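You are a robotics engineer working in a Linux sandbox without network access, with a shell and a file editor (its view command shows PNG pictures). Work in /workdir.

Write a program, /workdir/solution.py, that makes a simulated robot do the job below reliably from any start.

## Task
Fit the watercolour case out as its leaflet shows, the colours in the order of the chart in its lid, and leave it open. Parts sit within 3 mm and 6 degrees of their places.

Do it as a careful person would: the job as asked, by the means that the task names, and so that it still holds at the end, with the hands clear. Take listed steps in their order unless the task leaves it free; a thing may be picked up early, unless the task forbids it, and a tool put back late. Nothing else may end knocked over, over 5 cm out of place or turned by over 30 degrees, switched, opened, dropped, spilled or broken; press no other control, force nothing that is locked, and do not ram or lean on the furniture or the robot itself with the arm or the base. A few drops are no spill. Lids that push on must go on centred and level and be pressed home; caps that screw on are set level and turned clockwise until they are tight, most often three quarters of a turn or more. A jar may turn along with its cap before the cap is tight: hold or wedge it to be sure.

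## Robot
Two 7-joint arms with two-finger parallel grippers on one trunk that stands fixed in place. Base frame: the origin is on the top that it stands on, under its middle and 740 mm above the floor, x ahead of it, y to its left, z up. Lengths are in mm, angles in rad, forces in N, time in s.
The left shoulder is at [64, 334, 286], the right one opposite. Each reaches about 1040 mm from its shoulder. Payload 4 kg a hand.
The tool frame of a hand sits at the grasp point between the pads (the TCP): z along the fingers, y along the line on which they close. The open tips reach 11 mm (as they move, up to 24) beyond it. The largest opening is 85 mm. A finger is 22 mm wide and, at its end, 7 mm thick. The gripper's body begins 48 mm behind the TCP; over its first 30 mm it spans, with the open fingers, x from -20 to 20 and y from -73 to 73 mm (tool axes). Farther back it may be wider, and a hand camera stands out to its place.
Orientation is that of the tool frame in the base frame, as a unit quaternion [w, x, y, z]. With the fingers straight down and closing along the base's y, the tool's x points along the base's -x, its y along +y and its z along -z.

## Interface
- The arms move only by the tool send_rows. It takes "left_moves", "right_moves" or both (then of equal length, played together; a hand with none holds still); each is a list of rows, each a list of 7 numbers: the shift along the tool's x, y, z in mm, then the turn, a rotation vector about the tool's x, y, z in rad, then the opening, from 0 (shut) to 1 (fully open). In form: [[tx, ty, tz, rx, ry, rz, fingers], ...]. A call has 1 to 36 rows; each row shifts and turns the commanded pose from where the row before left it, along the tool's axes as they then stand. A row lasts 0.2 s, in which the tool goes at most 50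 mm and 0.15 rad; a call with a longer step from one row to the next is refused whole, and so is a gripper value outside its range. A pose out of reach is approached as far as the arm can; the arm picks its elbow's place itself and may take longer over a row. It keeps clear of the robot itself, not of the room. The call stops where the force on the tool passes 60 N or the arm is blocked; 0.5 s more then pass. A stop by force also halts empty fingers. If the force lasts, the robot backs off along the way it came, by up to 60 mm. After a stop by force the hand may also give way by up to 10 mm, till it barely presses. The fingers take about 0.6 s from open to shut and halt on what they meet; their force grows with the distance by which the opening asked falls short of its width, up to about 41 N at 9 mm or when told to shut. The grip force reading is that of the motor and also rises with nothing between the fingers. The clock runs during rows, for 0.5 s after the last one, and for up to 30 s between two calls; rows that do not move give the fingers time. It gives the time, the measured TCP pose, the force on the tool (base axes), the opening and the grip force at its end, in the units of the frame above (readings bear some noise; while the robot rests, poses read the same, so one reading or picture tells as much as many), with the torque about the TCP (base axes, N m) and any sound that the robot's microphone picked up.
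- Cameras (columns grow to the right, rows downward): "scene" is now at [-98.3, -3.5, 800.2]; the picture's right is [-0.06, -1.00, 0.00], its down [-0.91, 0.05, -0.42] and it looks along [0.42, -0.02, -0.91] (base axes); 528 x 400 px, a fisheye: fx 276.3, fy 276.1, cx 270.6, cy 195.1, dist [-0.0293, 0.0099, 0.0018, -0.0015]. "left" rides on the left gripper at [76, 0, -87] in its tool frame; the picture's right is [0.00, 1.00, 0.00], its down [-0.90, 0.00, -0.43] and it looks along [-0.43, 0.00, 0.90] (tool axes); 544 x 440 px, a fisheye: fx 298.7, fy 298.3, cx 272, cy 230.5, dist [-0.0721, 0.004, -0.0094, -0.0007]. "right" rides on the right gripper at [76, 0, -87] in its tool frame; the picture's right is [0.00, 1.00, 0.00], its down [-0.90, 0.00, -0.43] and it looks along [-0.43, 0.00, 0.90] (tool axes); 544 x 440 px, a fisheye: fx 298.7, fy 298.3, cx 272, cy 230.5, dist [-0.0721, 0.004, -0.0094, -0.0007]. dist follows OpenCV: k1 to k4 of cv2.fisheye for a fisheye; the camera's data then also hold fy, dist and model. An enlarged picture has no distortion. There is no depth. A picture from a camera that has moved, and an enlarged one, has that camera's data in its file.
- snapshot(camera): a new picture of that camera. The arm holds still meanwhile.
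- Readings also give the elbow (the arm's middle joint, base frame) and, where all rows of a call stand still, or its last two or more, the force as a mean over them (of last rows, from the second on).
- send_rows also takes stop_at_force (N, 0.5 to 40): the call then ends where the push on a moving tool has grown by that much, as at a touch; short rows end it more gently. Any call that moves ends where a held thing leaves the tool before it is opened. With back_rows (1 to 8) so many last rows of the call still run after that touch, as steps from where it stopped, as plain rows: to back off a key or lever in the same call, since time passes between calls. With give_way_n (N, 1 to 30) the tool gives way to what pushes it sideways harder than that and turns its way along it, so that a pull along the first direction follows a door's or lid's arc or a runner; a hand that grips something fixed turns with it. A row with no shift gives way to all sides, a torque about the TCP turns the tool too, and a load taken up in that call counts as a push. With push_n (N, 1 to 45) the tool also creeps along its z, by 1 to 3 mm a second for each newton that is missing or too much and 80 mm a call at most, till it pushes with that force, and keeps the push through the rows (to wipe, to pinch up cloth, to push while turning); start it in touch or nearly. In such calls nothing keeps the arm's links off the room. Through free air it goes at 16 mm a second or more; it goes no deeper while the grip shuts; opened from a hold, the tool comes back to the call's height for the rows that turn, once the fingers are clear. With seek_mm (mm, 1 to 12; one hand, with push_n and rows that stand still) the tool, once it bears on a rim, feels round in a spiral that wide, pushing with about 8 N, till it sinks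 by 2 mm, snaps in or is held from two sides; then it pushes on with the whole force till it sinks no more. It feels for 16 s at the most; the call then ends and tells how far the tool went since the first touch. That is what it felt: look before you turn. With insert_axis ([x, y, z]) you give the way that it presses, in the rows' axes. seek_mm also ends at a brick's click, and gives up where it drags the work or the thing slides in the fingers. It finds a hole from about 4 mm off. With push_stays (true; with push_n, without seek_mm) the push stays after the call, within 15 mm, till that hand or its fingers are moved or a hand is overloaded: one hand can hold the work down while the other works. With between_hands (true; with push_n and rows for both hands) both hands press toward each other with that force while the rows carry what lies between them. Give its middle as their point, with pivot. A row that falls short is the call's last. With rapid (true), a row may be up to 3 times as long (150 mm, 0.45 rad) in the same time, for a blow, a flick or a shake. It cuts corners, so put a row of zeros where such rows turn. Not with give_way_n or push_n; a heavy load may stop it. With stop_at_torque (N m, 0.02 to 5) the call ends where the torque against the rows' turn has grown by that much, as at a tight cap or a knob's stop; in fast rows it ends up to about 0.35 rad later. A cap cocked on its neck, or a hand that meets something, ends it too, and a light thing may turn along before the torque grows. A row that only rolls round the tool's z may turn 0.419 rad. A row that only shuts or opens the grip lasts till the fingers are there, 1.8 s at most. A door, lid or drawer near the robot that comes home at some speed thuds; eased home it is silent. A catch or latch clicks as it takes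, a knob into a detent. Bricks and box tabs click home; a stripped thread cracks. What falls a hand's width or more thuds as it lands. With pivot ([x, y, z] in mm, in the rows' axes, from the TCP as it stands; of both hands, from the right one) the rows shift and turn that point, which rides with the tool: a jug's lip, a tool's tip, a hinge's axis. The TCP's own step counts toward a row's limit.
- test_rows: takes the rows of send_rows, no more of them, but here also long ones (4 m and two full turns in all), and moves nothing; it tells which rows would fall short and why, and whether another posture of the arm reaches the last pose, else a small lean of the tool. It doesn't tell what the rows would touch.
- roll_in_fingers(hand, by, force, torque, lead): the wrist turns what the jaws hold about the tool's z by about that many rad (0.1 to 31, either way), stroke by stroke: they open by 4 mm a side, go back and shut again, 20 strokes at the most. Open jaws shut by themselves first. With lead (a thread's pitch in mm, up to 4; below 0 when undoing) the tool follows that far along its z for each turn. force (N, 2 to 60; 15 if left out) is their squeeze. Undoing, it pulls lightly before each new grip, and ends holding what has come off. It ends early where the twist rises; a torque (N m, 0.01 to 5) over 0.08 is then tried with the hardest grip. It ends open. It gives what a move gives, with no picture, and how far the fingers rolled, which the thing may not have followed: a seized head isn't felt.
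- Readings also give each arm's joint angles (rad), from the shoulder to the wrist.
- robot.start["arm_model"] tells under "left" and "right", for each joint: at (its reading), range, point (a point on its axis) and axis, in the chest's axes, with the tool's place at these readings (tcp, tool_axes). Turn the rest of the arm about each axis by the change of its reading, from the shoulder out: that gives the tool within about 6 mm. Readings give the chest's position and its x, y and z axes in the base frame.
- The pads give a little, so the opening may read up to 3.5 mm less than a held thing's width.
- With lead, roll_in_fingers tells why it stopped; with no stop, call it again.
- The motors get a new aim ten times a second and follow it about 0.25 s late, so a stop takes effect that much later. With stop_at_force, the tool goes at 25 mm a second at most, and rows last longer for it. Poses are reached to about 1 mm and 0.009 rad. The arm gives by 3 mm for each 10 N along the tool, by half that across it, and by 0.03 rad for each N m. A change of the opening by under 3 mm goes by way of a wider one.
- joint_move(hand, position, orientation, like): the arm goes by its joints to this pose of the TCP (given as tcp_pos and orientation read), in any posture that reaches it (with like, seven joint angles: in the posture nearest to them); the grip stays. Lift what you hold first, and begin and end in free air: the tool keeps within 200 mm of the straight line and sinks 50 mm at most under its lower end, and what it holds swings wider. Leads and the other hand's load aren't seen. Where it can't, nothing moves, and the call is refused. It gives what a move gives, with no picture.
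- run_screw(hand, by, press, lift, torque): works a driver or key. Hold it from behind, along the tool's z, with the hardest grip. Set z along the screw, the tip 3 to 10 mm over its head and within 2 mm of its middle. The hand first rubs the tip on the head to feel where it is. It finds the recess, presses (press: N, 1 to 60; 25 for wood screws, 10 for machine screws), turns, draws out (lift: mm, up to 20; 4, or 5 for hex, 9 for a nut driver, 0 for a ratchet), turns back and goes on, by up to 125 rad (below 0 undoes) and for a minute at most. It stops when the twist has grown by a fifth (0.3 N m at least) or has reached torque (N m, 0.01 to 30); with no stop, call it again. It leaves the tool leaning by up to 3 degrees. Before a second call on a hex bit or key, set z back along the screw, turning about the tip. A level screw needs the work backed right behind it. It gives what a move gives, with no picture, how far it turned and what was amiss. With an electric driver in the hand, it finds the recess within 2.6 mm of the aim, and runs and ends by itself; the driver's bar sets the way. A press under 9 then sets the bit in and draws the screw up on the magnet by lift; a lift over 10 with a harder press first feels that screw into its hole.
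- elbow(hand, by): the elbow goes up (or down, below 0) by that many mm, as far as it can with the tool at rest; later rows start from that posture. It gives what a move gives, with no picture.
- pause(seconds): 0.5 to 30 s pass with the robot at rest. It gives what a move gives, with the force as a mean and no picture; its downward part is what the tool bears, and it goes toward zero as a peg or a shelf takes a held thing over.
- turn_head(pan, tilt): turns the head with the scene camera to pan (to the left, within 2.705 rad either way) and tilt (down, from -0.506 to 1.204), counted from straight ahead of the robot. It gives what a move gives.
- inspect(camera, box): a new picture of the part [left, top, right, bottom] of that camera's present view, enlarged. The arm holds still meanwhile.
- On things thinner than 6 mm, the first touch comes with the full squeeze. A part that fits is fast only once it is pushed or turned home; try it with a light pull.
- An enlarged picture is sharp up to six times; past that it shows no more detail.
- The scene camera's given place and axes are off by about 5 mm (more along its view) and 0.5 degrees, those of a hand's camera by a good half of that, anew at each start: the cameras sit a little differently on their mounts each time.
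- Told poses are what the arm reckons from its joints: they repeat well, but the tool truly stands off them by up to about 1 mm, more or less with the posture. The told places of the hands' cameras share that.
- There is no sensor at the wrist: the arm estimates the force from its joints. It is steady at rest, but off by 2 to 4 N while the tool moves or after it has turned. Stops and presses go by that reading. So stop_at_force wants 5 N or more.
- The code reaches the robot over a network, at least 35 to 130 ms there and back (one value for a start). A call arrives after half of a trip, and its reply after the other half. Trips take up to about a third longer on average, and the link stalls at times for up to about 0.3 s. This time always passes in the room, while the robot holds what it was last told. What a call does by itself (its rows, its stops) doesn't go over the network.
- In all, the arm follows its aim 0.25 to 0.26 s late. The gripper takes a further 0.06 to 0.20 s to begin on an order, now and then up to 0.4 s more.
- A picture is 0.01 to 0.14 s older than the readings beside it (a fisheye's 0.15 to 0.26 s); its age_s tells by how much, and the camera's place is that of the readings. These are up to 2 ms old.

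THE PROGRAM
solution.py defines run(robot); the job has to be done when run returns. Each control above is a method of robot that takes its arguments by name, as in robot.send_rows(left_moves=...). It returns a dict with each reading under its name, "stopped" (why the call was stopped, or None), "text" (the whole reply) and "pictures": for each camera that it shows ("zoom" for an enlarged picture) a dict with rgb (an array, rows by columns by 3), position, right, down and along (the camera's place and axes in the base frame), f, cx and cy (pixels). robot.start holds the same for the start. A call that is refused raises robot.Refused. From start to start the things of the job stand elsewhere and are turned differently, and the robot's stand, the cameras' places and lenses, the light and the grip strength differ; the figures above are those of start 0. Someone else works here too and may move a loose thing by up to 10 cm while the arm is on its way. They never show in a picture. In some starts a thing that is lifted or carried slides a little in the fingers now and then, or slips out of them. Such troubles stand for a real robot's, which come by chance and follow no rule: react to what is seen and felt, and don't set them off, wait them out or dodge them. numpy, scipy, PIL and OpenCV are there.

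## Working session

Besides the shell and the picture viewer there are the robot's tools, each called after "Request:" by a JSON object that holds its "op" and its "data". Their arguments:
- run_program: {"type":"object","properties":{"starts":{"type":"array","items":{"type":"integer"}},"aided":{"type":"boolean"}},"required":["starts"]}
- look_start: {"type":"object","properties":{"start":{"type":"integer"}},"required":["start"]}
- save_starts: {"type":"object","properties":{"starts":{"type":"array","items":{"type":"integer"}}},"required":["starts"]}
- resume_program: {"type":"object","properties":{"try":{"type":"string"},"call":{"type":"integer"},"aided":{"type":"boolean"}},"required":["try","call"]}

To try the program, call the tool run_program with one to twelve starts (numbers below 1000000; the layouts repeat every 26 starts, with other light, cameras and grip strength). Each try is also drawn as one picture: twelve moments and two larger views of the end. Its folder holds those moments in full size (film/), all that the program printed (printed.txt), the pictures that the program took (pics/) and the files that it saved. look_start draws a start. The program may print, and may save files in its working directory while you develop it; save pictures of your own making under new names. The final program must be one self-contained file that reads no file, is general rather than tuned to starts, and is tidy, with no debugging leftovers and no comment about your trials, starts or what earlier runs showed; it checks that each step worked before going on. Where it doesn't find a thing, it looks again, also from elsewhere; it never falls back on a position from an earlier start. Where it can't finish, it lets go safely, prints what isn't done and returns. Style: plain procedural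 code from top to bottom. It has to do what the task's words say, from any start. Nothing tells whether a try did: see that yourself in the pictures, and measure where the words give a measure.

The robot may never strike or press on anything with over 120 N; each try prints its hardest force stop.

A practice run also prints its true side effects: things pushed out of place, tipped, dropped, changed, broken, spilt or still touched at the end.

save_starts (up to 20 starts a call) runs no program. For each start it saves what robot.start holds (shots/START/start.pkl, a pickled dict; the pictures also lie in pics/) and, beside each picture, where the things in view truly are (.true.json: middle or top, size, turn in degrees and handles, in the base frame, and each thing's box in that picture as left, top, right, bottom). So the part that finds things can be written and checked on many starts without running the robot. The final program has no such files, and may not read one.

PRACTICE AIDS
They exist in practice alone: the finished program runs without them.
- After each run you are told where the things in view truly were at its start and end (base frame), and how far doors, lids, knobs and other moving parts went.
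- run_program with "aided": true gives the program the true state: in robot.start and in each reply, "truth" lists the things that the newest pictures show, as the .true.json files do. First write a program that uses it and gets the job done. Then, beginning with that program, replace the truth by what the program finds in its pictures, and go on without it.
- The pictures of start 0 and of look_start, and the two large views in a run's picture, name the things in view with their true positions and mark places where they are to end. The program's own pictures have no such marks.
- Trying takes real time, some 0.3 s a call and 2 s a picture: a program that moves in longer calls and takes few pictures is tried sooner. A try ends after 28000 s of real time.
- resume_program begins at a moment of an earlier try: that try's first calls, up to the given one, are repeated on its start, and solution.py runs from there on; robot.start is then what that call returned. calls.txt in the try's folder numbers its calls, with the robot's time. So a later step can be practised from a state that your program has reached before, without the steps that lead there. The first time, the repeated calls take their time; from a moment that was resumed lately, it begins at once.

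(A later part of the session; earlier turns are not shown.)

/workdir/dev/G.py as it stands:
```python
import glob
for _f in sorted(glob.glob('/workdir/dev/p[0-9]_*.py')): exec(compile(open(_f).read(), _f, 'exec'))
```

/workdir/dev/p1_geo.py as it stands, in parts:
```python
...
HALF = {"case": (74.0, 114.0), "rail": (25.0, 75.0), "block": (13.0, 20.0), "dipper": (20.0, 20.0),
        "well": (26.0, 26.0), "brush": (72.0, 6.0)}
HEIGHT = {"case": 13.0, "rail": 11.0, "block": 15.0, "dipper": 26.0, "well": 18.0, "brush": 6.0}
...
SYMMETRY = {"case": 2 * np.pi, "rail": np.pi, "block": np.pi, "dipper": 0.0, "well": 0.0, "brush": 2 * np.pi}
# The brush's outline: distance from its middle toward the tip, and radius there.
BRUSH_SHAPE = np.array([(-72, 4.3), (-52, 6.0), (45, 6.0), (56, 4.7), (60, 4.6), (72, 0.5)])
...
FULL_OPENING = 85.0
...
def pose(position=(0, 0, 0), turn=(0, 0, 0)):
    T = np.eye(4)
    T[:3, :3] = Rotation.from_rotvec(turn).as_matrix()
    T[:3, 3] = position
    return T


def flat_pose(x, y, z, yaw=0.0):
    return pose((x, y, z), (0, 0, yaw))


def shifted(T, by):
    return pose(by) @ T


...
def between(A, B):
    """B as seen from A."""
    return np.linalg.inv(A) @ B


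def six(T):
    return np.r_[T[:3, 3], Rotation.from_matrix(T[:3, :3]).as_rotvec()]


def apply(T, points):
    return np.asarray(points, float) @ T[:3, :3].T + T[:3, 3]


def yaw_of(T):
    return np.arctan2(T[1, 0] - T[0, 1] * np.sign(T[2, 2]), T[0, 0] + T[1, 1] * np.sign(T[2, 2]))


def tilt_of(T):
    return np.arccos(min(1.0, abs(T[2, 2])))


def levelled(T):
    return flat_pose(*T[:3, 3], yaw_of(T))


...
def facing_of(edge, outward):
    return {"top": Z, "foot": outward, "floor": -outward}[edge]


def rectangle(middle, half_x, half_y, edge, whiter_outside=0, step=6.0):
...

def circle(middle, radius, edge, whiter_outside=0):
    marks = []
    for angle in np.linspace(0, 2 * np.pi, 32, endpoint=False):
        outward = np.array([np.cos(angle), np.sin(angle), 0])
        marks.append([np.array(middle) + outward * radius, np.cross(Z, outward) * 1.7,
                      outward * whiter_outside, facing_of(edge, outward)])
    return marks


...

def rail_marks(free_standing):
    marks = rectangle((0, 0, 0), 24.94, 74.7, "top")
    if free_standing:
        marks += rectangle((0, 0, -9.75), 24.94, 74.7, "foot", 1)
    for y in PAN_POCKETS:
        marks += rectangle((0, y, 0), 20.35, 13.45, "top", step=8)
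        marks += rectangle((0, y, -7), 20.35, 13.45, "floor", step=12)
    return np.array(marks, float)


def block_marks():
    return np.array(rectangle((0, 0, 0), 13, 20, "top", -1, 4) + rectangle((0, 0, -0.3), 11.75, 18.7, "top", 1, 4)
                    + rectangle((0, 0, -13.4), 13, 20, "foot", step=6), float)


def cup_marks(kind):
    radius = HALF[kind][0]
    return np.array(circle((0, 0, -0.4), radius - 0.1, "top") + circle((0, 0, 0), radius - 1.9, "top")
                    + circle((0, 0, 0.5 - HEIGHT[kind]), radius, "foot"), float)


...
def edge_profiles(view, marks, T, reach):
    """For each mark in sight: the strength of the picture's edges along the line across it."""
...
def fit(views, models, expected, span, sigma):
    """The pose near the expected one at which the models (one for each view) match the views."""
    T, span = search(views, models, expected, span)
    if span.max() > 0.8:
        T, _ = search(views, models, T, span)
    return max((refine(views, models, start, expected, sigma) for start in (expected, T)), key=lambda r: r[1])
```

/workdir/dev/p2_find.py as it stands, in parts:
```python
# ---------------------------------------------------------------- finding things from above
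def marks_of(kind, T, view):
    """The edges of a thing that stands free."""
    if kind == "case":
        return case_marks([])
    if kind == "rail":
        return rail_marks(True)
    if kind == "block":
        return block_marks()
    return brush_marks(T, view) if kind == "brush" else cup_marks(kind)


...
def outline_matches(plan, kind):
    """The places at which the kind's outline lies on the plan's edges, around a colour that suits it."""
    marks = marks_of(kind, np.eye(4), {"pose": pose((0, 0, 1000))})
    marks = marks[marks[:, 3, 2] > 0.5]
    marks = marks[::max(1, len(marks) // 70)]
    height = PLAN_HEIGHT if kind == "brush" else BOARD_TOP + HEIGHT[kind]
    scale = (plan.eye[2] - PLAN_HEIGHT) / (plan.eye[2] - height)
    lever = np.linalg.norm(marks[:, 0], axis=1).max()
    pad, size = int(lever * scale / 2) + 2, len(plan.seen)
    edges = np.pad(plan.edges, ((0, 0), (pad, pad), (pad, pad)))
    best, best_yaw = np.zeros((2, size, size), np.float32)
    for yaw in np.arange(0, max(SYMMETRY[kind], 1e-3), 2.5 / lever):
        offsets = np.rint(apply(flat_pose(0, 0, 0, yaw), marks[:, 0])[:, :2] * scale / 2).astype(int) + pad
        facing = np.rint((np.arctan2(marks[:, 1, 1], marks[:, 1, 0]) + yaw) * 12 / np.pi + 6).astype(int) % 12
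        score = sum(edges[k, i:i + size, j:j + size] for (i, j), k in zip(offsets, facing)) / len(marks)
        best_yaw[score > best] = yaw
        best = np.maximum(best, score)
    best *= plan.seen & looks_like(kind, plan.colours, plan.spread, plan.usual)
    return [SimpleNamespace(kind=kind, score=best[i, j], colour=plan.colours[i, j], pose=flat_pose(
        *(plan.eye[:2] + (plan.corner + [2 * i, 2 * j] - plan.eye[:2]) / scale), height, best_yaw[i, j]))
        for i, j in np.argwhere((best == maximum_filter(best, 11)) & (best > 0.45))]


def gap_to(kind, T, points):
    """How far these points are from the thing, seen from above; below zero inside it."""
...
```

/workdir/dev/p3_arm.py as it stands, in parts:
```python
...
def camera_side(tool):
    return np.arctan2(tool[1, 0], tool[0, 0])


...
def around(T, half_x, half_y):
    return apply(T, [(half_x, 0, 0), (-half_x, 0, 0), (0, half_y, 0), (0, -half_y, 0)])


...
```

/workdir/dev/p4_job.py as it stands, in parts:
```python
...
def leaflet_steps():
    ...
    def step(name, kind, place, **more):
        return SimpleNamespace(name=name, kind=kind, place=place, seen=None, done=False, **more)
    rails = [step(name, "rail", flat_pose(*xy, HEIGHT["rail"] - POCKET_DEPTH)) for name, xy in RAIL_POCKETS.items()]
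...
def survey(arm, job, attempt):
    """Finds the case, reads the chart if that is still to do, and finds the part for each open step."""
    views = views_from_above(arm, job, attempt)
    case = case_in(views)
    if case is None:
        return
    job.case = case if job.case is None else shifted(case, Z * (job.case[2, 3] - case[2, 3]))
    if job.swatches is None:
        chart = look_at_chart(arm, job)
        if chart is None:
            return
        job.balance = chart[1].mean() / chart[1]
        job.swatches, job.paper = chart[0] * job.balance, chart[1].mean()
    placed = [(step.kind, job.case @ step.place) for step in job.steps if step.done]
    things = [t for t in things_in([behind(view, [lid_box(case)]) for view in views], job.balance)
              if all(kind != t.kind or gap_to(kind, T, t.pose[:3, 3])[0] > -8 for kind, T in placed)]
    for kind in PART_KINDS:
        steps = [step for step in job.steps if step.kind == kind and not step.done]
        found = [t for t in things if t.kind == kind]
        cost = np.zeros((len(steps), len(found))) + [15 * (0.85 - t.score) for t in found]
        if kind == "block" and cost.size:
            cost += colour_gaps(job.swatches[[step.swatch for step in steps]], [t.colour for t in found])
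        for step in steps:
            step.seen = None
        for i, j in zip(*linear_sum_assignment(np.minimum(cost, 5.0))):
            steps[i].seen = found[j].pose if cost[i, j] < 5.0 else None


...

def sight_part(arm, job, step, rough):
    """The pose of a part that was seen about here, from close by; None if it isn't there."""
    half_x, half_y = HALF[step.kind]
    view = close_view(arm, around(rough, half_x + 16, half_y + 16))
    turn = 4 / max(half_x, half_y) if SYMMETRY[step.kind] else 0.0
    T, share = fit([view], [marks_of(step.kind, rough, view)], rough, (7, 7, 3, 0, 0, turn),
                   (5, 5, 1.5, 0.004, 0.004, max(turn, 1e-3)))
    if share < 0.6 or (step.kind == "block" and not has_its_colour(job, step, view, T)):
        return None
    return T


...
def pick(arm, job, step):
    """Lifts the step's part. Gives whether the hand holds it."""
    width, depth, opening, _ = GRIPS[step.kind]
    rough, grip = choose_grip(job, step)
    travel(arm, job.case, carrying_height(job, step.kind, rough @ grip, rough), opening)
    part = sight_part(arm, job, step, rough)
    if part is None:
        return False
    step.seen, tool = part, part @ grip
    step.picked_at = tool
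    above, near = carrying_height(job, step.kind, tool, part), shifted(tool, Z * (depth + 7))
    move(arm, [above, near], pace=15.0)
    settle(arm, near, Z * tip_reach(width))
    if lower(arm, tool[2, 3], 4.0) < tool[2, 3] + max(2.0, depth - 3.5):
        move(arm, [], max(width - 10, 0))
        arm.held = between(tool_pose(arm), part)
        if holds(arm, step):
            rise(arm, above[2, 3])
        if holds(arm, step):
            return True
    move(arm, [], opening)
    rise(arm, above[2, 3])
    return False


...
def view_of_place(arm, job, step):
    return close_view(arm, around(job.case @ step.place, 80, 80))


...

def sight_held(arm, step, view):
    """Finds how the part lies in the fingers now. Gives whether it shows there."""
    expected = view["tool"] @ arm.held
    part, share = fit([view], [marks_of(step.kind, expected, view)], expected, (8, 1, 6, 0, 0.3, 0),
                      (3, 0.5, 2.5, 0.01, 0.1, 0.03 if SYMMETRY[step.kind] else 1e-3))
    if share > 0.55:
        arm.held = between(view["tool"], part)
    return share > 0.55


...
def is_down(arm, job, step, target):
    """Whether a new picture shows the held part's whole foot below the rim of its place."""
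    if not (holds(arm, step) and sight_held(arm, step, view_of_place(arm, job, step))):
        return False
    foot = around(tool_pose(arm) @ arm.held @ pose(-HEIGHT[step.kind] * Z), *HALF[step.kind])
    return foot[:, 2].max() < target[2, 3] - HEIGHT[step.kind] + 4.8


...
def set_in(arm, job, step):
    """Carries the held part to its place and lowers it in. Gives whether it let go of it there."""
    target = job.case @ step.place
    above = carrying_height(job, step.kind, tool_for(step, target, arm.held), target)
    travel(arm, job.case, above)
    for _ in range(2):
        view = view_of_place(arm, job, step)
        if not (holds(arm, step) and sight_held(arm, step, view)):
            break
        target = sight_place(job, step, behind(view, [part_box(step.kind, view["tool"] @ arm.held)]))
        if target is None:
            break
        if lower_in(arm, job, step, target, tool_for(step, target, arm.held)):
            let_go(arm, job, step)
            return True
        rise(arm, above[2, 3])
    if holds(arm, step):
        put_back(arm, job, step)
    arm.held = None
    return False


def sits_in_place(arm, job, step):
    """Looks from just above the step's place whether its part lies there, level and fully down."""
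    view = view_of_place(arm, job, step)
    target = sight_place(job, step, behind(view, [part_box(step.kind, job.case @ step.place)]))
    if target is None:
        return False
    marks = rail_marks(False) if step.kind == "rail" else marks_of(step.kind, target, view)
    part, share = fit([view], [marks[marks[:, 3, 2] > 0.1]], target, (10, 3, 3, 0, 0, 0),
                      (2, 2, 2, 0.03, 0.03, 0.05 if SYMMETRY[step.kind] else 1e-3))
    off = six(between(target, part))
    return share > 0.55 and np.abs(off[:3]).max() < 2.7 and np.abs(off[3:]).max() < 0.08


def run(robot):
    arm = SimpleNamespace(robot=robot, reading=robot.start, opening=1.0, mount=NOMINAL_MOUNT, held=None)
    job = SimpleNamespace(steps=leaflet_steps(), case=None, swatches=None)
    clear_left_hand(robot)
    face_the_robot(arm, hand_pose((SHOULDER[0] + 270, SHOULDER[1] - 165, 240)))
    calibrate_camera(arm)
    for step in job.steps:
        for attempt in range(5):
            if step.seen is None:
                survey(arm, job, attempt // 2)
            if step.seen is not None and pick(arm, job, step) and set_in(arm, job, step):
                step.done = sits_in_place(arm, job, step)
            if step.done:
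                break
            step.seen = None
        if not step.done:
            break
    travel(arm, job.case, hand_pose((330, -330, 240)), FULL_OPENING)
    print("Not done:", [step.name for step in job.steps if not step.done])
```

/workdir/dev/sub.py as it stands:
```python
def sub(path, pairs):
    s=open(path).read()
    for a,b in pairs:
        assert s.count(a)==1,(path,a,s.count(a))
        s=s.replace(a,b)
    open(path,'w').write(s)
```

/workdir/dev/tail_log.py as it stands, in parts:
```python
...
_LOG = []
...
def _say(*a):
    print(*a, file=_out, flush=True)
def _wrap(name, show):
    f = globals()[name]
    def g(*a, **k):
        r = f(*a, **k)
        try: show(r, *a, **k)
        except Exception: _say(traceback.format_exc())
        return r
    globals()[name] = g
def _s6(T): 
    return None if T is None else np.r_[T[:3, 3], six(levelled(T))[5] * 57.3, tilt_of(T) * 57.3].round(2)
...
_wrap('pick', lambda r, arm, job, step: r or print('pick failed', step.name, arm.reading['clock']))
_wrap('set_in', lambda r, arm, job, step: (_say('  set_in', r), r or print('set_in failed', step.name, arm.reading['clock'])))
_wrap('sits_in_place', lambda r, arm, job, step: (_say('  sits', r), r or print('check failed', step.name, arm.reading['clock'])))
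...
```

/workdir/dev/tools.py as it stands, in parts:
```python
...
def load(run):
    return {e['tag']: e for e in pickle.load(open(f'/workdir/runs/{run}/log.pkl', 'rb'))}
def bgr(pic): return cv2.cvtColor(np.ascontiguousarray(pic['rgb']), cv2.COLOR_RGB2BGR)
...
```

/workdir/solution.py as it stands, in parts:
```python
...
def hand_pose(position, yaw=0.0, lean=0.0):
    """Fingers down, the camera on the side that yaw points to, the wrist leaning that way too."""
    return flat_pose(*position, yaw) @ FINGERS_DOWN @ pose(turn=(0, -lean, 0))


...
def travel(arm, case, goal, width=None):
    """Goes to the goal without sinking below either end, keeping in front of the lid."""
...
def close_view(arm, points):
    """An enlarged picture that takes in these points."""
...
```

View /tmp/m.png

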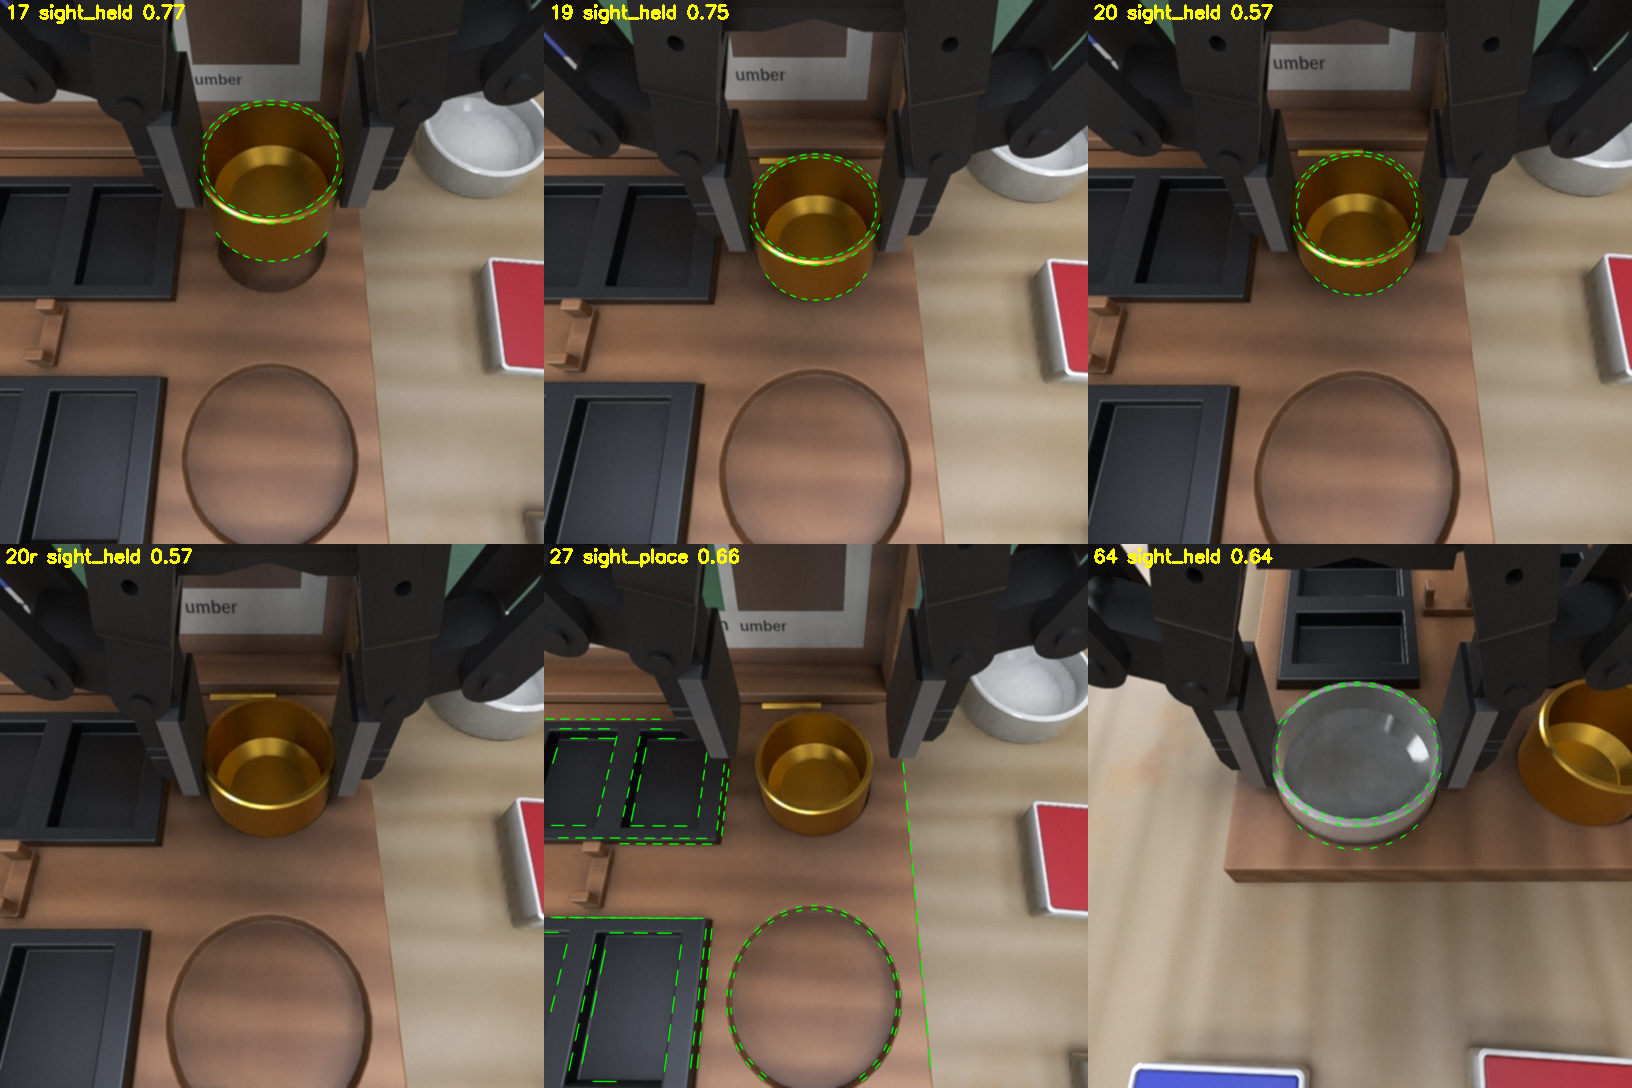

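```bash
cd /workdir/dev; cat > m_cup.py <<'EOF'
from tools import *
import G,glob
for kind,R in (('dipper',20),('well',26)):
    E=[]
    for run in ('020_start11','020_start12','021_start16','021_start22','025_start3','020_start8'):
        for e in pickle.load(open(f'/workdir/runs/{run}/log.pkl','rb')):
            if e['who'] in('sight_part','sight_held') and e['share']>0.72 and len(e['models'][0])==96 and abs(np.abs(e['models'][0][:,0,0]).max()-R)<1: E.append(e)
    print(kind,len(E))
    H=G.HEIGHT[kind]
    zs=np.arange(-H+0.5,-H+9,0.5); rs=np.arange(R-9,R-1,0.5)
    S=np.zeros((len(zs),len(rs)))
    for e in E[:14]:
        for i,z in enumerate(zs):
            for j,r in enumerate(rs):
                p=G.edge_profiles(e['views'][0],np.array(G.circle((0,0,z),r,'floor'),float),e['T'],0.1)
                s=p.strength[:,len(p.offsets)//2]
                S[i,j]+=np.mean(s**2/(s**2+.12**2))
    S/=len(E[:14])
    print('     ',' '.join(f'{r:4.1f}' for r in rs))
    for z,row in zip(zs,S): print(f'{z:5.1f}',' '.join(f'{int(100*v):4d}' for v in row))
EOF
python3 m_cup.py
```

```text
dipper 22
      11.0 11.5 12.0 12.5 13.0 13.5 14.0 14.5 15.0 15.5 16.0 16.5 17.0 17.5 18.0 18.5
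-25.5    9    9    9    8    8   25   38   47   46   31   18   13   11   11   14   16
-25.0    9    9    8    7   12   35   47   53   39   22   13   10    9   12   14   17
-24.5   10    8    7    7   19   43   59   47   29   15   10    8    9   12   15   20
-24.0    9    7    6   10   28   57   60   38   19   11    8    6   10   12   15   23
-23.5    7    7    6   18   37   73   50   26   12    8    7    7   10   12   17   27
-23.0    7    6   11   24   55   70   38   15    8    6    6    8   10   13   20   32
-22.5    7    8   17   34   75   54   24    9    5    5    7   10   11   14   24   37
-22.0    7   13   27   50   76   38   13    6    4    5    7   11   13   16   29   41
-21.5   10   20   33   65   62   23    7    4    4    5    7   12   14   19   34   50
-21.0   16   27   50   69   43   12    4    3    4    6    8   12   16   23   42   65
-20.5   24   34   59   59   25    7    4    4    5    7    9   13   18   28   57   80
-20.0   28   49   59   44   14    4    4    4    7    8   10   14   20   40   72   84
-19.5   36   54   51   27    9    3    3    5    7    9   12   16   26   57   91   74
-19.0   48   51   37   18    5    3    3    6    8   10   13   19   38   76   91   46
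-18.5   50   42   25   13    4    3    5    7    9   12   16   29   54   96   76   22
-18.0   45   31   19    8    4    4    6    7   10   14   22   42   73   96   35   15
-17.5   35   22   15    6    4    4    7    9   12   19   33   54   92   76   16   15
well 22
      17.0 17.5 18.0 18.5 19.0 19.5 20.0 20.5 21.0 21.5 22.0 22.5 23.0 23.5 24.0 24.5
-17.5    2    2    3    3    4    8   20   21   23   19   13    8    7    8   14   16
-17.0    2    2    3    3    4   13   22   24   22   15   10    7    6    8   14   16
-16.5    3    3    3    3    5   18   24   26   18   11    8    6    6    7   15   16
-16.0    3    3    3    3    8   23   29   22   14    9    7    6    6    8   16   17
-15.5    3    3    3    4   13   28   29   16   11    8    6    6    6    8   18   19
-15.0    3    2    3    6   20   35   22   13    9    7    6    5    6    9   18   22
-14.5    2    3    4    9   29   32   16   11    8    7    6    6    7   10   19   25
-14.0    2    3    6   16   38   24   13    9    7    6    5    6    8   12   20   28
-13.5    3    4    9   26   31   18   10    8    7    6    6    7    9   13   25   30
-13.0    3    6   16   34   26   14    9    7    7    6    6    8   10   16   29   33
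-12.5    4   10   24   29   21   11    8    7    6    6    7   10   12   19   34   37
-12.0    7   16   26   25   16   10    8    7    6    6    8   11   13   23   38   49
-11.5   12   21   23   21   13    9    8    7    6    7    9   12   14   29   49   49
-11.0   16   19   22   18   11    8    7    6    7    8   11   13   16   40   62   31
-10.5   18   18   21   15   10    8    7    7    7    9   12   15   21   59   50   16
-10.0   15   17   19   13    9    8    7    7    8   11   13   18   34   64   23   12
 -9.5   14   18   18   11    8    8    7    8    9   12   16   26   56   42   14   13
```

```bash
cd /workdir/dev; cat > _e.py <<'EOF'
from sub import sub
sub('p1_geo.py',[('''def block_marks():
    return np.array(rectangle((0, 0, 0), 13, 20, "top", -1, 4) + rectangle((0, 0, -0.3), 11.75, 18.7, "top", 1, 4)
                    + rectangle((0, 0, -13.4), 13, 20, "foot", step=6), float)


def cup_marks(kind):
    radius = HALF[kind][0]
    return np.array(circle((0, 0, -0.4), radius - 0.1, "top") + circle((0, 0, 0), radius - 1.9, "top")
                    + circle((0, 0, 0.5 - HEIGHT[kind]), radius, "foot"), float)
''','''def block_marks(with_foot):
    marks = rectangle((0, 0, 0), 13, 20, "top", -1, 4) + rectangle((0, 0, -0.3), 11.75, 18.7, "top", 1, 4)
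    if with_foot:
        marks += rectangle((0, 0, -13.4), 13, 20, "foot", step=6)
    return np.array(marks, float)


def cup_marks(kind, with_foot):
    radius = HALF[kind][0]
    marks = circle((0, 0, -0.4), radius - 0.1, "top") + circle((0, 0, 0), radius - 1.9, "top")
    for inner_radius, depth in CUP_CREASES[kind]:
        marks += circle((0, 0, -depth), inner_radius, "floor")
    if with_foot:
        marks += circle((0, 0, 0.5 - HEIGHT[kind]), radius, "foot")
    return np.array(marks, float)
'''),
('''def rail_marks(free_standing):''','''def rail_marks(with_foot):'''),('''    if free_standing:''','''    if with_foot:'''),
('''# The brush's outline''','''# The creases round the floor inside the round parts: radius and depth.
CUP_CREASES = {"dipper": [(17.7, 18.6), (13.2, 22.7)], "well": [(24.0, 11.0)]}
# The brush's outline''')])
sub('p2_find.py',[('''def marks_of(kind, T, view):
    """The edges of a thing that stands free."""''','''def marks_of(kind, T, view, with_foot=True):
    """The edges of a thing at this pose. Its foot doesn't show once it is in a pocket."""'''),
('rail_marks(True)','rail_marks(with_foot)'),('block_marks()','block_marks(with_foot)'),('cup_marks(kind)','cup_marks(kind, with_foot)')])
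sub('p4_job.py',[('def sight_held(arm, step, view):','def sight_held(arm, step, view, with_foot):'),
('''    part, share = fit([view], [marks_of(step.kind, expected, view)], expected, (8, 1, 6, 0, 0.3, 0),''','''    part, share = fit([view], [marks_of(step.kind, expected, view, with_foot)], expected, (8, 1, 6, 0, 0.3, 0),'''),
('sight_held(arm, step, view_of_place(arm, job, step))','sight_held(arm, step, view_of_place(arm, job, step), False)'),
('sight_held(arm, step, view))','sight_held(arm, step, view, True))'),
('''    marks = rail_marks(False) if step.kind == "rail" else marks_of(step.kind, target, view)
    part, share = fit([view], [marks[marks[:, 3, 2] > 0.1]], target,''','''    part, share = fit([view], [marks_of(step.kind, target, view, False)], target,''')])
EOF
python3 _e.py; cat > t_held.py <<'EOF'
import sys,re; sys.path.insert(0,'/workdir/dev')
from tools import *
import G
np.set_printoptions(suppress=True,precision=1,linewidth=200)
for run in sys.argv[1:]:
    L=pickle.load(open(f'/workdir/runs/{run}/log.pkl','rb'))
    lines=open(f'/workdir/runs/{run}/trace.txt').read().split('\n')
    for i,l in enumerate(lines):
        if 'grip yaw' in l: kind=next(k for k in ('rail','colour','dipper','well','brush') if k in l)
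        if '  place [' in l: z=float(l.split('[')[1].split()[2])
        m=re.match(r'\s+fit#(\d+) (sight_held|sits_in)',l)
        if m and kind in('dipper','well'):
            e=L[int(m[1])]; foot=not('down' in lines[i+1] or m[2]=='sits_in')
            T,sh=G.fit(e['views'],[G.cup_marks(kind,foot)],e['expected'],e['span'],e['sigma'])
            f=G.around(T@G.pose(-G.HEIGHT[kind]*G.Z),*G.HALF[kind])[:,2]-z+G.HEIGHT[kind]
            d=G.six(G.between(e['expected'],T)); d[3:]*=57.3
            print(m[1],kind,m[2],round(e['share'],2),round(sh,2),d if foot else f,lines[i+1].strip() if not foot else '')
EOF
python3 t_held.py 025_start3 025_start20
```

```text
17 dipper sight_held 0.77 0.81 [-0.   0.5  0.2  0.4  0.8 -0. ] 
19 dipper sight_held 0.75 0.76 [6.7 6.2 6.6 6.3] FEEL not down [6.  6.  6.1 5.9]
20 dipper sight_held 0.57 0.74 [-0.4  0.1 -0.1 -0.2] down [-4.1 -0.8 -2.2 -2.6]
22 dipper sits_in 0.69 0.73 [-0.7 -0.2 -0.3 -0.6] sits True
24 dipper sight_held 0.75 0.79 [-0.4 -0.1 -0.2  0.3  0.9  0. ] 
26 dipper sight_held 0.63 0.73 [-0.6 -0.2 -0.3 -0.5] down [-3.7 -0.8 -2.1 -2.3]
28 dipper sits_in 0.67 0.73 [-0.8 -0.2 -0.4 -0.6] sits True
30 dipper sight_held 0.75 0.8 [ 0.  -0.3 -0.1  0.2  0.8  0. ] 
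32 dipper sight_held 0.73 0.78 [5.  5.5 5.3 5.2] FEEL not down [6.  5.9 6.  5.9]
33 dipper sight_held 0.57 0.72 [-0.5  0.4  0.1 -0.3] down [-4.7 -0.1 -2.2 -2.6]
35 dipper sits_in 0.69 0.73 [-1.  -0.3 -0.5 -0.8] sits True
37 dipper sight_held 0.74 0.77 [-0.3 -0.   0.2  0.2  0.9 -0. ] 
39 dipper sight_held 0.59 0.75 [-0.2 -0.  -0.1 -0.2] down [-3.9 -0.2 -2.  -2. ]
41 dipper sits_in 0.68 0.75 [-1.  -0.4 -0.5 -0.9] sits True
43 dipper sight_held 0.73 0.8 [-0.3 -0.  -0.4  0.2  0.8 -0. ] 
45 dipper sight_held 0.76 0.77 [6.4 5.5 6.  5.8] FEEL not down [5.7 5.2 5.6 5.4]
46 dipper sight_held 0.61 0.74 [-0.1 -0.  -0.  -0.1] down [-4.  -0.9 -2.3 -2.5]
48 dipper sits_in 0.67 0.7 [-0.6 -0.  -0.2 -0.4] sits True
50 well sight_held 0.79 0.74 [-0.9  0.1 -0.2  0.1  0.  -0. ] 
52 well sight_held 0.8 0.74 [-0.2  0.4  0.3 -0.1] down [0.1 0.3 0.4 0.1]
54 well sits_in 0.74 0.71 [-0.5 -0.2 -0.4 -0.3] sits True
56 well sight_held 0.77 0.75 [ 0.2  0.   0.5 -0.   0.   0. ] 
58 well sight_held 0.67 0.74 [-0.4  0.1 -0.2 -0.2] down [-0.2 -0.2 -0.2 -0.2]
60 well sits_in 0.74 0.74 [-0.2 -0.  -0.2 -0.1] sits True
62 well sight_held 0.75 0.74 [-0.3 -0.4  0.2 -0.2 -0.   0. ] 
64 well sight_held 0.64 0.72 [0.  0.4 0.1 0.3] down [-0.1  0.  -0.1  0.1]
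66 well sits_in 0.8 0.76 [-0.5 -0.1 -0.4 -0.2] sits True
68 well sight_held 0.77 0.73 [-0.1 -0.   0.5 -0.1 -0.   0. ] 
70 well sight_held 0.73 0.76 [ 1.9 -0.1  0.9  1. ] down [ 1.  -0.7  0.1  0.3]
72 well sits_in 0.73 0.75 [-0.5 -0.3 -0.4 -0.3] sits True
74 well sight_held 0.8 0.77 [-0.7 -0.2  0.2 -0.1 -0.   0. ] 
76 well sight_held 0.69 0.74 [-0.3  0.  -0.2 -0.1] down [-0.1  0.  -0.  -0. ]
78 well sits_in 0.73 0.72 [-0.5 -0.3 -0.4 -0.3] sits True
17 dipper sight_held 0.78 0.81 [-0.3  0.2 -0.4  0.5  0.9 -0. ] 
19 dipper sight_held 0.74 0.68 [7.7 1.3 4.4 4.5] FEEL not down [7.2 1.5 4.4 4.3]
20 dipper sight_held 0.69 0.79 [-0.6  0.3 -0.1 -0.2] down [-1.8 -0.2 -1.  -1. ]
22 dipper sits_in 0.69 0.73 [-1.1 -0.2 -0.5 -0.8] sits True
24 dipper sight_held 0.73 0.76 [-0.6  0.3 -0.3  0.3  1.2 -0. ] 
26 dipper sight_held 0.68 0.77 [-0.  -0.1 -0.  -0. ] down [-1.3 -0.6 -0.9 -1. ]
28 dipper sits_in 0.68 0.73 [-0.8 -0.1 -0.3 -0.6] sits True
30 dipper sight_held 0.78 0.79 [-0.2  0.2 -0.8  0.4  1.2  0. ] 
32 dipper sight_held 0.61 0.65 [6.5 3.3 4.4 5.4] FEEL not down [6.8 3.5 4.9 5.4]
33 dipper sight_held 0.65 0.78 [-0.6  0.  -0.3 -0.3] down [-2.3 -0.7 -1.6 -1.4]
35 dipper sits_in 0.67 0.72 [-0.8  0.  -0.2 -0.5] sits True
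37 dipper sight_held 0.7 0.76 [-0.4 -0.3 -0.4  0.1  1.3  0. ] 
39 dipper sight_held 0.73 0.65 [ 7.1 -1.   3.1  3. ] FEEL not down [ 6.6 -0.7  3.1  2.8]
40 dipper sight_held 0.69 0.8 [-0.7  0.3 -0.1 -0.3] down [-2.1 -0.3 -1.1 -1.3]
42 dipper sits_in 0.69 0.73 [-0.7  0.1 -0.2 -0.4] sits True
44 dipper sight_held 0.71 0.76 [-0.3 -0.3 -0.2  0.3  0.7  0. ] 
46 dipper sight_held 0.71 0.76 [4.8 2.9 3.9 3.9] down [4.5 2.8 3.8 3.5]
48 dipper sits_in 0.69 0.7 [-1.  -0.2 -0.4 -0.7] sits True
```

```bash
cd /workdir/dev; cat > m_cup2.py <<'EOF'
from tools import *
import G,glob
from scipy.optimize import least_squares
np.set_printoptions(suppress=True,precision=2,linewidth=200)
for kind,R in (('dipper',20),('well',26)):
    E=[]
    for run in sorted(glob.glob('/workdir/runs/02[01]_*'))[:16]:
        for e in pickle.load(open(f'{run}/log.pkl','rb')):
            if e['who'] in('sight_part',) and e['share']>0.72 and len(e['models'][0])==96 and abs(np.abs(e['models'][0][:,0,0]).max()-R)<1: E.append(e)
    M=G.cup_marks(kind,True); n=len(M)//32
    res=np.full((len(E),len(M)),np.nan); st=res.copy(); tl=[]
    for k,e in enumerate(E):
        v=e['views'][0]
        side=G.camera_side(v['tool']); T0=G.flat_pose(*e['T'][:3,3],side)
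        T,sh=G.fit([v],[M],T0,(1,1,1,0,0,0),(3,3,2,.001,.001,.001))
        T2,sh=G.fit([v],[M],T,(1,1,1,0,0.02,0),(3,3,2,.01,.1,.001)); d=G.six(G.between(T,T2)); d[3:]*=57.3; tl.append(np.r_[d,T[2,3]])
        for i in range(len(M)):
            p=G.edge_profiles(v,np.repeat(M[i:i+1],4,0),T,1.0)
            if p is None: continue
            s=p.strength[0]; pk=np.r_[False,(s[1:-1]>s[:-2])&(s[1:-1]>=s[2:]),False]
            j=np.argmax(pk*s*np.exp(-.5*(p.offsets/.6)**2))
            out=M[i,0]*[1,1,0]; out/=np.linalg.norm(out)
            res[k,i]=p.offsets[j]*np.sign(p.slopes[0,:3]@out); st[k,i]=s[j]
    print(kind,len(E),np.mean(tl,0),np.std(tl,0))
    import warnings; warnings.simplefilter('ignore')
    for c in range(n):
        print(M[32*c,0],'\n  res',np.nanmedian(res[:,32*c:32*c+17],0),'\n  str',np.nanmedian(st[:,32*c:32*c+17],0))
EOF
python3 m_cup2.py
```

```text
dipper 16 [ 0.19 -0.02 -0.03  0.06  0.61  0.   34.04] [0.06 0.01 0.04 0.05 0.15 0.   0.19]
[19.9  0.  -0.4] 
  res [ 0.39  0.39  0.33  0.33  0.33  0.27  0.27  0.2   0.14  0.14  0.14  0.14  0.07 -0.14 -0.07  0.04 -0.07] 
  str [1.73 1.06 0.72 0.41 0.31 0.27 0.37 0.5  0.49 0.48 0.51 0.56 0.5  0.42 0.39 0.41 0.39]
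[18.1  0.   0. ] 
  res [ 1.29  0.    0.    0.   -0.07 -0.07 -0.07 -0.07 -0.07 -0.07 -0.07 -0.07 -0.07 -0.07 -0.07 -0.07 -0.07] 
  str [1.25 0.11 0.23 0.55 1.11 1.18 1.41 1.23 1.2  1.16 1.09 1.13 1.08 0.87 0.74 0.78 0.82]
[ 17.7   0.  -18.6] 
  res [  nan   nan   nan   nan   nan   nan   nan   nan   nan -0.08 -0.08  0.    0.    0.08  0.08  0.08  0.08] 
  str [ nan  nan  nan  nan  nan  nan  nan  nan  nan 0.61 0.59 0.68 1.19 1.35 1.1  1.64 1.42]
[ 13.2   0.  -22.7] 
  res [ nan  nan  nan  nan  nan  nan  nan  nan  nan 0.   0.   0.   0.08 0.08 0.12 0.08 0.08] 
  str [ nan  nan  nan  nan  nan  nan  nan  nan  nan 0.51 0.34 0.25 0.18 0.12 0.42 1.01 0.93]
[ 20.    0.  -25.5] 
  res [-0.15 -0.15 -0.15 -0.08 -0.08  0.     nan   nan   nan   nan   nan   nan   nan   nan   nan   nan   nan] 
  str [0.48 0.56 0.64 0.65 0.6  0.49  nan  nan  nan  nan  nan  nan  nan  nan  nan  nan  nan]
well 14 [-0.01  0.02 -0.04 -0.09  0.07  0.   26.59] [0.05 0.01 0.14 0.05 0.2  0.   0.33]
[25.9  0.  -0.4] 
  res [ 0.07  0.11  0.11  0.11  0.15  0.15  0.16  0.16  0.16  0.16  0.08 -0.08 -0.08  0.    0.    0.    0.  ] 
  str [0.8  0.8  0.84 0.81 0.73 0.96 1.13 1.09 0.96 0.92 0.82 0.82 0.75 0.7  0.62 0.68 0.77]
[24.1  0.   0. ] 
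  res [-0.22 -0.22 -0.23 -0.23 -0.23 -0.19 -0.66 -0.08 -0.08 -0.08 -0.04  0.    0.    0.    0.    0.    0.  ] 
  str [1.03 1.05 0.77 0.65 0.57 0.66 0.32 0.15 0.1  0.09 0.2  0.32 0.42 0.64 0.74 0.8  0.91]
[ 24.   0. -11.] 
  res [  nan   nan   nan   nan   nan   nan   nan   nan -0.42 -0.26 -0.17 -0.09  0.    0.    0.09  0.09  0.09] 
  str [ nan  nan  nan  nan  nan  nan  nan  nan 0.23 1.19 0.97 0.23 0.28 0.36 0.29 0.31 0.35]
[ 26.    0.  -17.5] 
  res [ 0.08  0.17 -0.33 -0.25 -0.17 -0.26   nan   nan   nan   nan   nan   nan   nan   nan   nan   nan   nan] 
  str [0.24 0.13 0.12 0.19 0.18 0.15  nan  nan  nan  nan  nan  nan  nan  nan  nan  nan  nan]
```

```bash
cd /workdir/dev; cat > m_cup3.py <<'EOF'
from tools import *
import G,glob,warnings; warnings.simplefilter('ignore')
np.set_printoptions(suppress=True,precision=2,linewidth=200)
E=[];Hd=[]
for run in sorted(glob.glob('/workdir/runs/02[01]_*'))[:16]:
    L=pickle.load(open(f'{run}/log.pkl','rb'))
    zb=np.median([e['T'][2,3] for e in L if e['who']=='sight_part' and abs(e['T'][2,3]-24)<1.5 and e['share']>.7])
    zr=np.median([e['T'][2,3] for e in L if e['who']=='sight_part' and abs(e['T'][2,3]-20)<1.5 and e['share']>.7])
    c=[e for e in L if e['who'] in('sight_part','sight_held') and e['share']>0.7 and len(e['models'][0])==96 and abs(np.abs(e['models'][0][:,0,0]).max()-20)<1]
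    if len(c)>1: E.append((c[0],c[1])); Hd.append((zb,zr))
print(np.mean(Hd,0),np.std(Hd,0))
def model(p):
    return np.array(G.circle((0,0,p[1]),p[0],'top')+G.circle((0,0,p[3]),p[2],'top')+G.circle((0,0,p[5]),p[4],'floor')+G.circle((0,0,p[7]),p[6],'floor')+G.circle((0,0,p[8]),20,'foot'),float)
for p in ([19.9,-.4,18.1,0,17.7,-18.6,13.2,-22.7,-25.5],[19.9,-.7,18.0,0,17.6,-18.6,13.15,-22.7,-25.5],[19.85,-.8,17.9,0,17.6,-18.6,13.1,-22.7,-25.4],[19.9,-.9,17.9,-.1,17.6,-18.7,13.1,-22.8,-25.4]):
    M=model(p); out=[]
    for e,h in E:
        v=e['views'][0]; T0=G.flat_pose(*e['T'][:3,3],G.camera_side(v['tool']))
        T,sh=G.fit([v],[M],T0,(1,1,1,0,0,0),(5,5,1.5,.004,.004,.001))
        T2,_=G.fit([v],[M],T,(1,1,1,0,0.02,0),(3,3,2,.01,.1,.001))
        X=h['expected']@G.between(e['T'],G.levelled(T)@G.pose(turn=(0,0,G.yaw_of(e['T'])-G.yaw_of(T))))
        T3,s3=G.fit(h['views'],[M],X,(2,1,2,0,0.05,0),(3,.5,2.5,.01,.1,.001))
        d=G.six(G.between(X,T3)); foot=G.apply(G.between(X,T3),(0,0,-26))
        out.append([*T[:3,3],sh,G.six(G.between(T,T2))[4]*57.3,d[0],d[2],d[4]*57.3,foot[0],s3])
    out=np.array(out); out[:,1]=(out[:,1]+105)%50-25
    print(p,'\n',out.mean(0),'\n',out.std(0))
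EOF
python3 m_cup3.py
```

```text
[24.19 20.03] [0.19 0.27]
[19.9, -0.4, 18.1, 0, 17.7, -18.6, 13.2, -22.7, -25.5] 
 [230.22   0.    34.01   0.86   0.47  -0.01   0.06   0.85  -0.4    0.83] 
 [0.34 0.36 0.18 0.03 0.12 0.27 0.2  0.24 0.23 0.04]
[19.9, -0.7, 18.0, 0, 17.6, -18.6, 13.15, -22.7, -25.5] 
 [230.55   0.    34.59   0.91   0.3   -0.23  -0.15   0.61  -0.51   0.87] 
 [0.32 0.36 0.19 0.02 0.08 0.22 0.21 0.15 0.21 0.02]
[19.85, -0.8, 17.9, 0, 17.6, -18.6, 13.1, -22.7, -25.4] 
 [230.86  -0.    35.12   0.91   0.28  -0.27  -0.31   0.61  -0.54   0.88] 
 [0.31 0.36 0.18 0.02 0.08 0.21 0.2  0.13 0.2  0.02]
[19.9, -0.9, 17.9, -0.1, 17.6, -18.7, 13.1, -22.8, -25.4] 
 [230.8   -0.    35.13   0.91   0.24  -0.21  -0.22   0.55  -0.46   0.88] 
 [0.31 0.36 0.19 0.02 0.07 0.21 0.21 0.14 0.2  0.02]
```

```bash
cd /workdir/dev; python3 - <<'EOF'
s=open('m_cup3.py').read()
s=s.replace('max()-20)<1','max()-26)<1').replace("+G.circle((0,0,p[7]),p[6],'floor')+G.circle((0,0,p[8]),20,'foot')","+G.circle((0,0,p[6]),26,'foot')").replace('(0,0,-26)','(0,0,-18)').replace('+105)%50','+185)%50')
a=s.index('for p in ('); b=s.index(':\n',a)
s=s[:a]+'for p in ([25.9,-.4,24.1,0,24,-11,-17.5],[25.9,-.5,24.0,0,23.9,-11,-17.5],[25.9,-.6,23.95,0,23.9,-11,-17.3],[25.9,-.7,23.9,-.1,23.9,-11.1,-17.3])'+s[b:]
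open('m_cup4.py','w').write(s)
EOF
python3 m_cup4.py
```

```text
[24.22 20.06] [0.17 0.28]
[25.9, -0.4, 24.1, 0, 24, -11, -17.5] 
 [231.1   -0.27  26.59   0.84   0.06  -0.35  -0.08   0.15  -0.39   0.79] 
 [0.32 0.42 0.34 0.05 0.18 0.22 0.28 0.19 0.2  0.05]
[25.9, -0.5, 24.0, 0, 23.9, -11, -17.5] 
 [231.1   -0.15  26.88   0.84   0.02  -0.29  -0.18   0.38  -0.41   0.85] 
 [0.32 0.41 0.26 0.03 0.19 0.19 0.26 0.17 0.2  0.02]
[25.9, -0.6, 23.95, 0, 23.9, -11, -17.3] 
 [231.1   -0.08  27.04   0.85  -0.05  -0.2   -0.12   0.34  -0.31   0.86] 
 [0.32 0.4  0.26 0.03 0.17 0.19 0.26 0.16 0.19 0.02]
[25.9, -0.7, 23.9, -0.1, 23.9, -11.1, -17.3] 
 [231.11  -0.01  27.27   0.84  -0.07  -0.18  -0.14   0.33  -0.29   0.86] 
 [0.32 0.4  0.26 0.03 0.15 0.18 0.26 0.16 0.19 0.02]
```

```bash
cd /workdir/dev; cat > _e.py <<'EOF'
from sub import sub
sub('p1_geo.py',[('''    radius = HALF[kind][0]
    marks = circle((0, 0, -0.4), radius - 0.1, "top") + circle((0, 0, 0), radius - 1.9, "top")
    for inner_radius, depth in CUP_CREASES[kind]:
        marks += circle((0, 0, -depth), inner_radius, "floor")
    if with_foot:
        marks += circle((0, 0, 0.5 - HEIGHT[kind]), radius, "foot")
    return np.array(marks, float)
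''','''    return np.array([mark for edge, radius, depth in CUP_RINGS[kind] if with_foot or edge != "foot"
                     for mark in circle((0, 0, -depth), radius, edge)], float)
'''),
('''# The creases round the floor inside the round parts: radius and depth.
CUP_CREASES = {"dipper": [(17.7, 18.6), (13.2, 22.7)], "well": [(24.0, 11.0)]}
''','''# The edges that show on the round parts, each with its radius and its depth below the top.
CUP_RINGS = {"dipper": [("top", 19.9, 0.9), ("top", 17.9, 0.1), ("floor", 17.6, 18.7), ("floor", 13.1, 22.8),
                        ("foot", 20.0, 25.4)],
             "well": [("top", 25.9, 0.6), ("top", 23.95, 0.0), ("floor", 23.9, 11.0), ("foot", 26.0, 17.3)]}
'''),
('''def circle(middle, radius, edge, whiter_outside=0):''','''def circle(middle, radius, edge):'''),
('''        marks.append([np.array(middle) + outward * radius, np.cross(Z, outward) * 1.7,
                      outward * whiter_outside, facing_of(edge, outward)])''','''        marks.append([middle + outward * radius, np.cross(Z, outward) * 1.7, 0 * Z, facing_of(edge, outward)])''')])
sub('p2_find.py',[('''SimpleNamespace(kind=kind, score=best[i, j], colour=plan.colours[i, j], pose=flat_pose(''','''SimpleNamespace(kind=kind, score=best[i, j], colour=plan.colours[i, j], eye=plan.eye, pose=flat_pose(''')])
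sub('p4_job.py',[('''            steps[i].seen = found[j].pose if cost[i, j] < 5.0 else None
''','''            if cost[i, j] < 5.0:
                steps[i].seen, steps[i].seen_from = found[j].pose, found[j].eye


def examine(arm, job, step):
    """The pose of a part that may lie on top of something and askew, from two sides; None if it isn't there.
    It lies somewhere on the line along which it was seen."""
    ray = (step.seen[:3, 3] - step.seen_from) / (step.seen[2, 3] - step.seen_from[2])
    guesses = [shifted(step.seen, ray * lift) for lift in range(-6, 28, 6)]
    half_x, half_y = HALF[step.kind]
    x, y = guesses[3][:2, 3]
    views = []
    for side in (-45, 45):
        travel(arm, job.case, hand_pose((max(x, job.case[0, 3] + 15), y + side, 115)), FULL_OPENING)
        views.append(close_view(arm, np.concatenate([around(T, half_x + 16, half_y + 16) for T in guesses])))
    turns = np.minimum(0.4, [12 / half_y, 16 / half_x, 6 / max(half_x, half_y)])
    turns *= [step.kind != "brush", True, SYMMETRY[step.kind] > 0]
    fits = [fit(views, [marks_of(step.kind, T, view, False) for view in views], T, (6, 6, 3, *turns),
                (5, 5, 5, *(turns + 1e-3))) for T in guesses]
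    part, share = max(fits, key=lambda result: result[1])
    if share < 0.5:
        return None
    return part if tilt_of(part) > 0.04 else levelled(part)
'''),
('''                survey(arm, job, attempt // 2)
''','''                survey(arm, job, attempt // 2)
                step.seen = step.seen if step.seen is None else examine(arm, job, step)
'''),
('''    step.picked_at = tool
''','''    if step.picked_at is None or gap_to("case", job.case, part[:3, 3])[0] > 30:
        step.picked_at = tool
'''),
('seen=None, done=False, **more','seen=None, picked_at=None, done=False, **more'),
('HEIGHT[step.kind] + 4.8','HEIGHT[step.kind] + 4.4')])
EOF
python3 _e.py; cat > tail_drop.py <<'EOF'


# ---- drop experiment: the fingers open at a random moment of some carries
import random
_S = SimpleNamespace(armed=False, truth={}, count={}, rng=None)
_CHANCE = {"rail": 0.7, "block": 0.45, "dipper": 0.9, "well": 0.9, "brush": 0.9}
_NAMES = {"rail": "pan rail", "block": "watercolour block", "dipper": "brass dipper", "well": "mixing well", "brush": "travel brush"}
class _Robot:
    def __init__(self, robot): self._r = robot
    def __getattr__(self, name): return getattr(self._r, name)
    def inspect(self, **k):
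        r = self._r.inspect(**k)
        t = r.get("truth") or []
        t = t.get("things", t) if isinstance(t, dict) else t
        _S.truth = t
        _S.seen.extend(x for x in t if isinstance(x, dict))
        return r
    def send_rows(self, **k):
        if _S.armed and "right_moves" in k:
            rows = [list(r) for r in k["right_moves"]]; n = len(rows); _S.armed = False
            at = _S.rng.randrange(max(0, n - 5), n) if _S.rng.random() < 0.7 else _S.rng.randrange(n)
            rows += [[0] * 6 + [rows[0][6]]] * 2
            for i in range(max(0, at - 1), len(rows)): rows[i] = rows[i][:6] + [1.0]
            _say('DROP at row', at, 'of', n)
            return self._r.send_rows(right_moves=rows[:36])
        return self._r.send_rows(**k)
_set_in = set_in
def set_in(arm, job, step):
    n = _S.count[step.name] = _S.count.get(step.name, 0) + 1
    _S.armed = n == 1 and _S.rng.random() < _CHANCE[step.kind]
    _S.dropped = _S.armed
    _S.seen = []
    return _set_in(arm, job, step)
def _truths(step, job):
    out = {}
    for x in _S.seen:
        if x.get("name") == _NAMES[step.kind]: out[tuple(x["centre"])] = x
    placed = [(job.case @ s.place)[:2, 3] for s in job.steps if s.done and s.kind == step.kind]
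    others = [s.seen[:2, 3] for s in job.steps if not s.done and s is not step and s.seen is not None and s.kind == step.kind]
    return [x for x in out.values() if all(np.linalg.norm(p - x["centre"][:2]) > 6 or x["centre"][2] > 30 for p in placed + others)]
def _surveyed(r, arm, job, n):
    step = next(s for s in job.steps if not s.done)
    t = _truths(step, job) if job.case is not None else []
    _LOG.append(dict(who='state', job=pickle.loads(pickle.dumps(job)), truth=t, name=step.name))
    if step.name in _S.count:
        print(' ', step.name[:9], f'#{len(_LOG) - 1}', 'true', *[(np.round(x["centre"]).astype(int).tolist(), x["tilt"]) for x in t], 'seen', None if step.seen is None else step.seen[:2, 3].round().astype(int).tolist())
_wrap('survey', _surveyed)
def _examined(r, arm, job, step):
    _say('  examined', _s6(r))
    if step.name in _S.count:
        print('   ex', None if r is None else (apply(r, -Z * HEIGHT[step.kind] / 2 * (step.kind != "brush")).round().astype(int).tolist(), round(tilt_of(r) * 57.3)))
_wrap('examine', _examined)
_run2 = run
def run(robot):
    _S.rng = random.Random(int(abs(robot.start["right_tcp_pos"][0] * 1000 + robot.start["pictures"]["right"]["f"] * 1e4)))
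    _S.seen = []
    _run2(_Robot(robot))
EOF
sed -i "s/r or print('set_in failed', step.name, arm.reading\['clock'\])/r or getattr(globals().get('_S'), 'dropped', 0) or print('set_in failed', step.name, arm.reading['clock'])/" tail_log.py
cat > build.sh <<'EOF'
#!/bin/sh
# build.sh [dev|drop]: writes /workdir/solution.py from the parts (dev: with the logging tail)
cd /workdir/dev && cat p[0-9]_*.py > ../solution.py
[ -n "$1" ] && cat tail_log.py >> ../solution.py
[ "$1" = drop ] && cat tail_drop.py >> ../solution.py
python3 -m py_compile ../solution.py && wc -l ../solution.py; rm -rf ../__pycache__
EOF
./build.sh drop
```

```text
1091 ../solution.py
```

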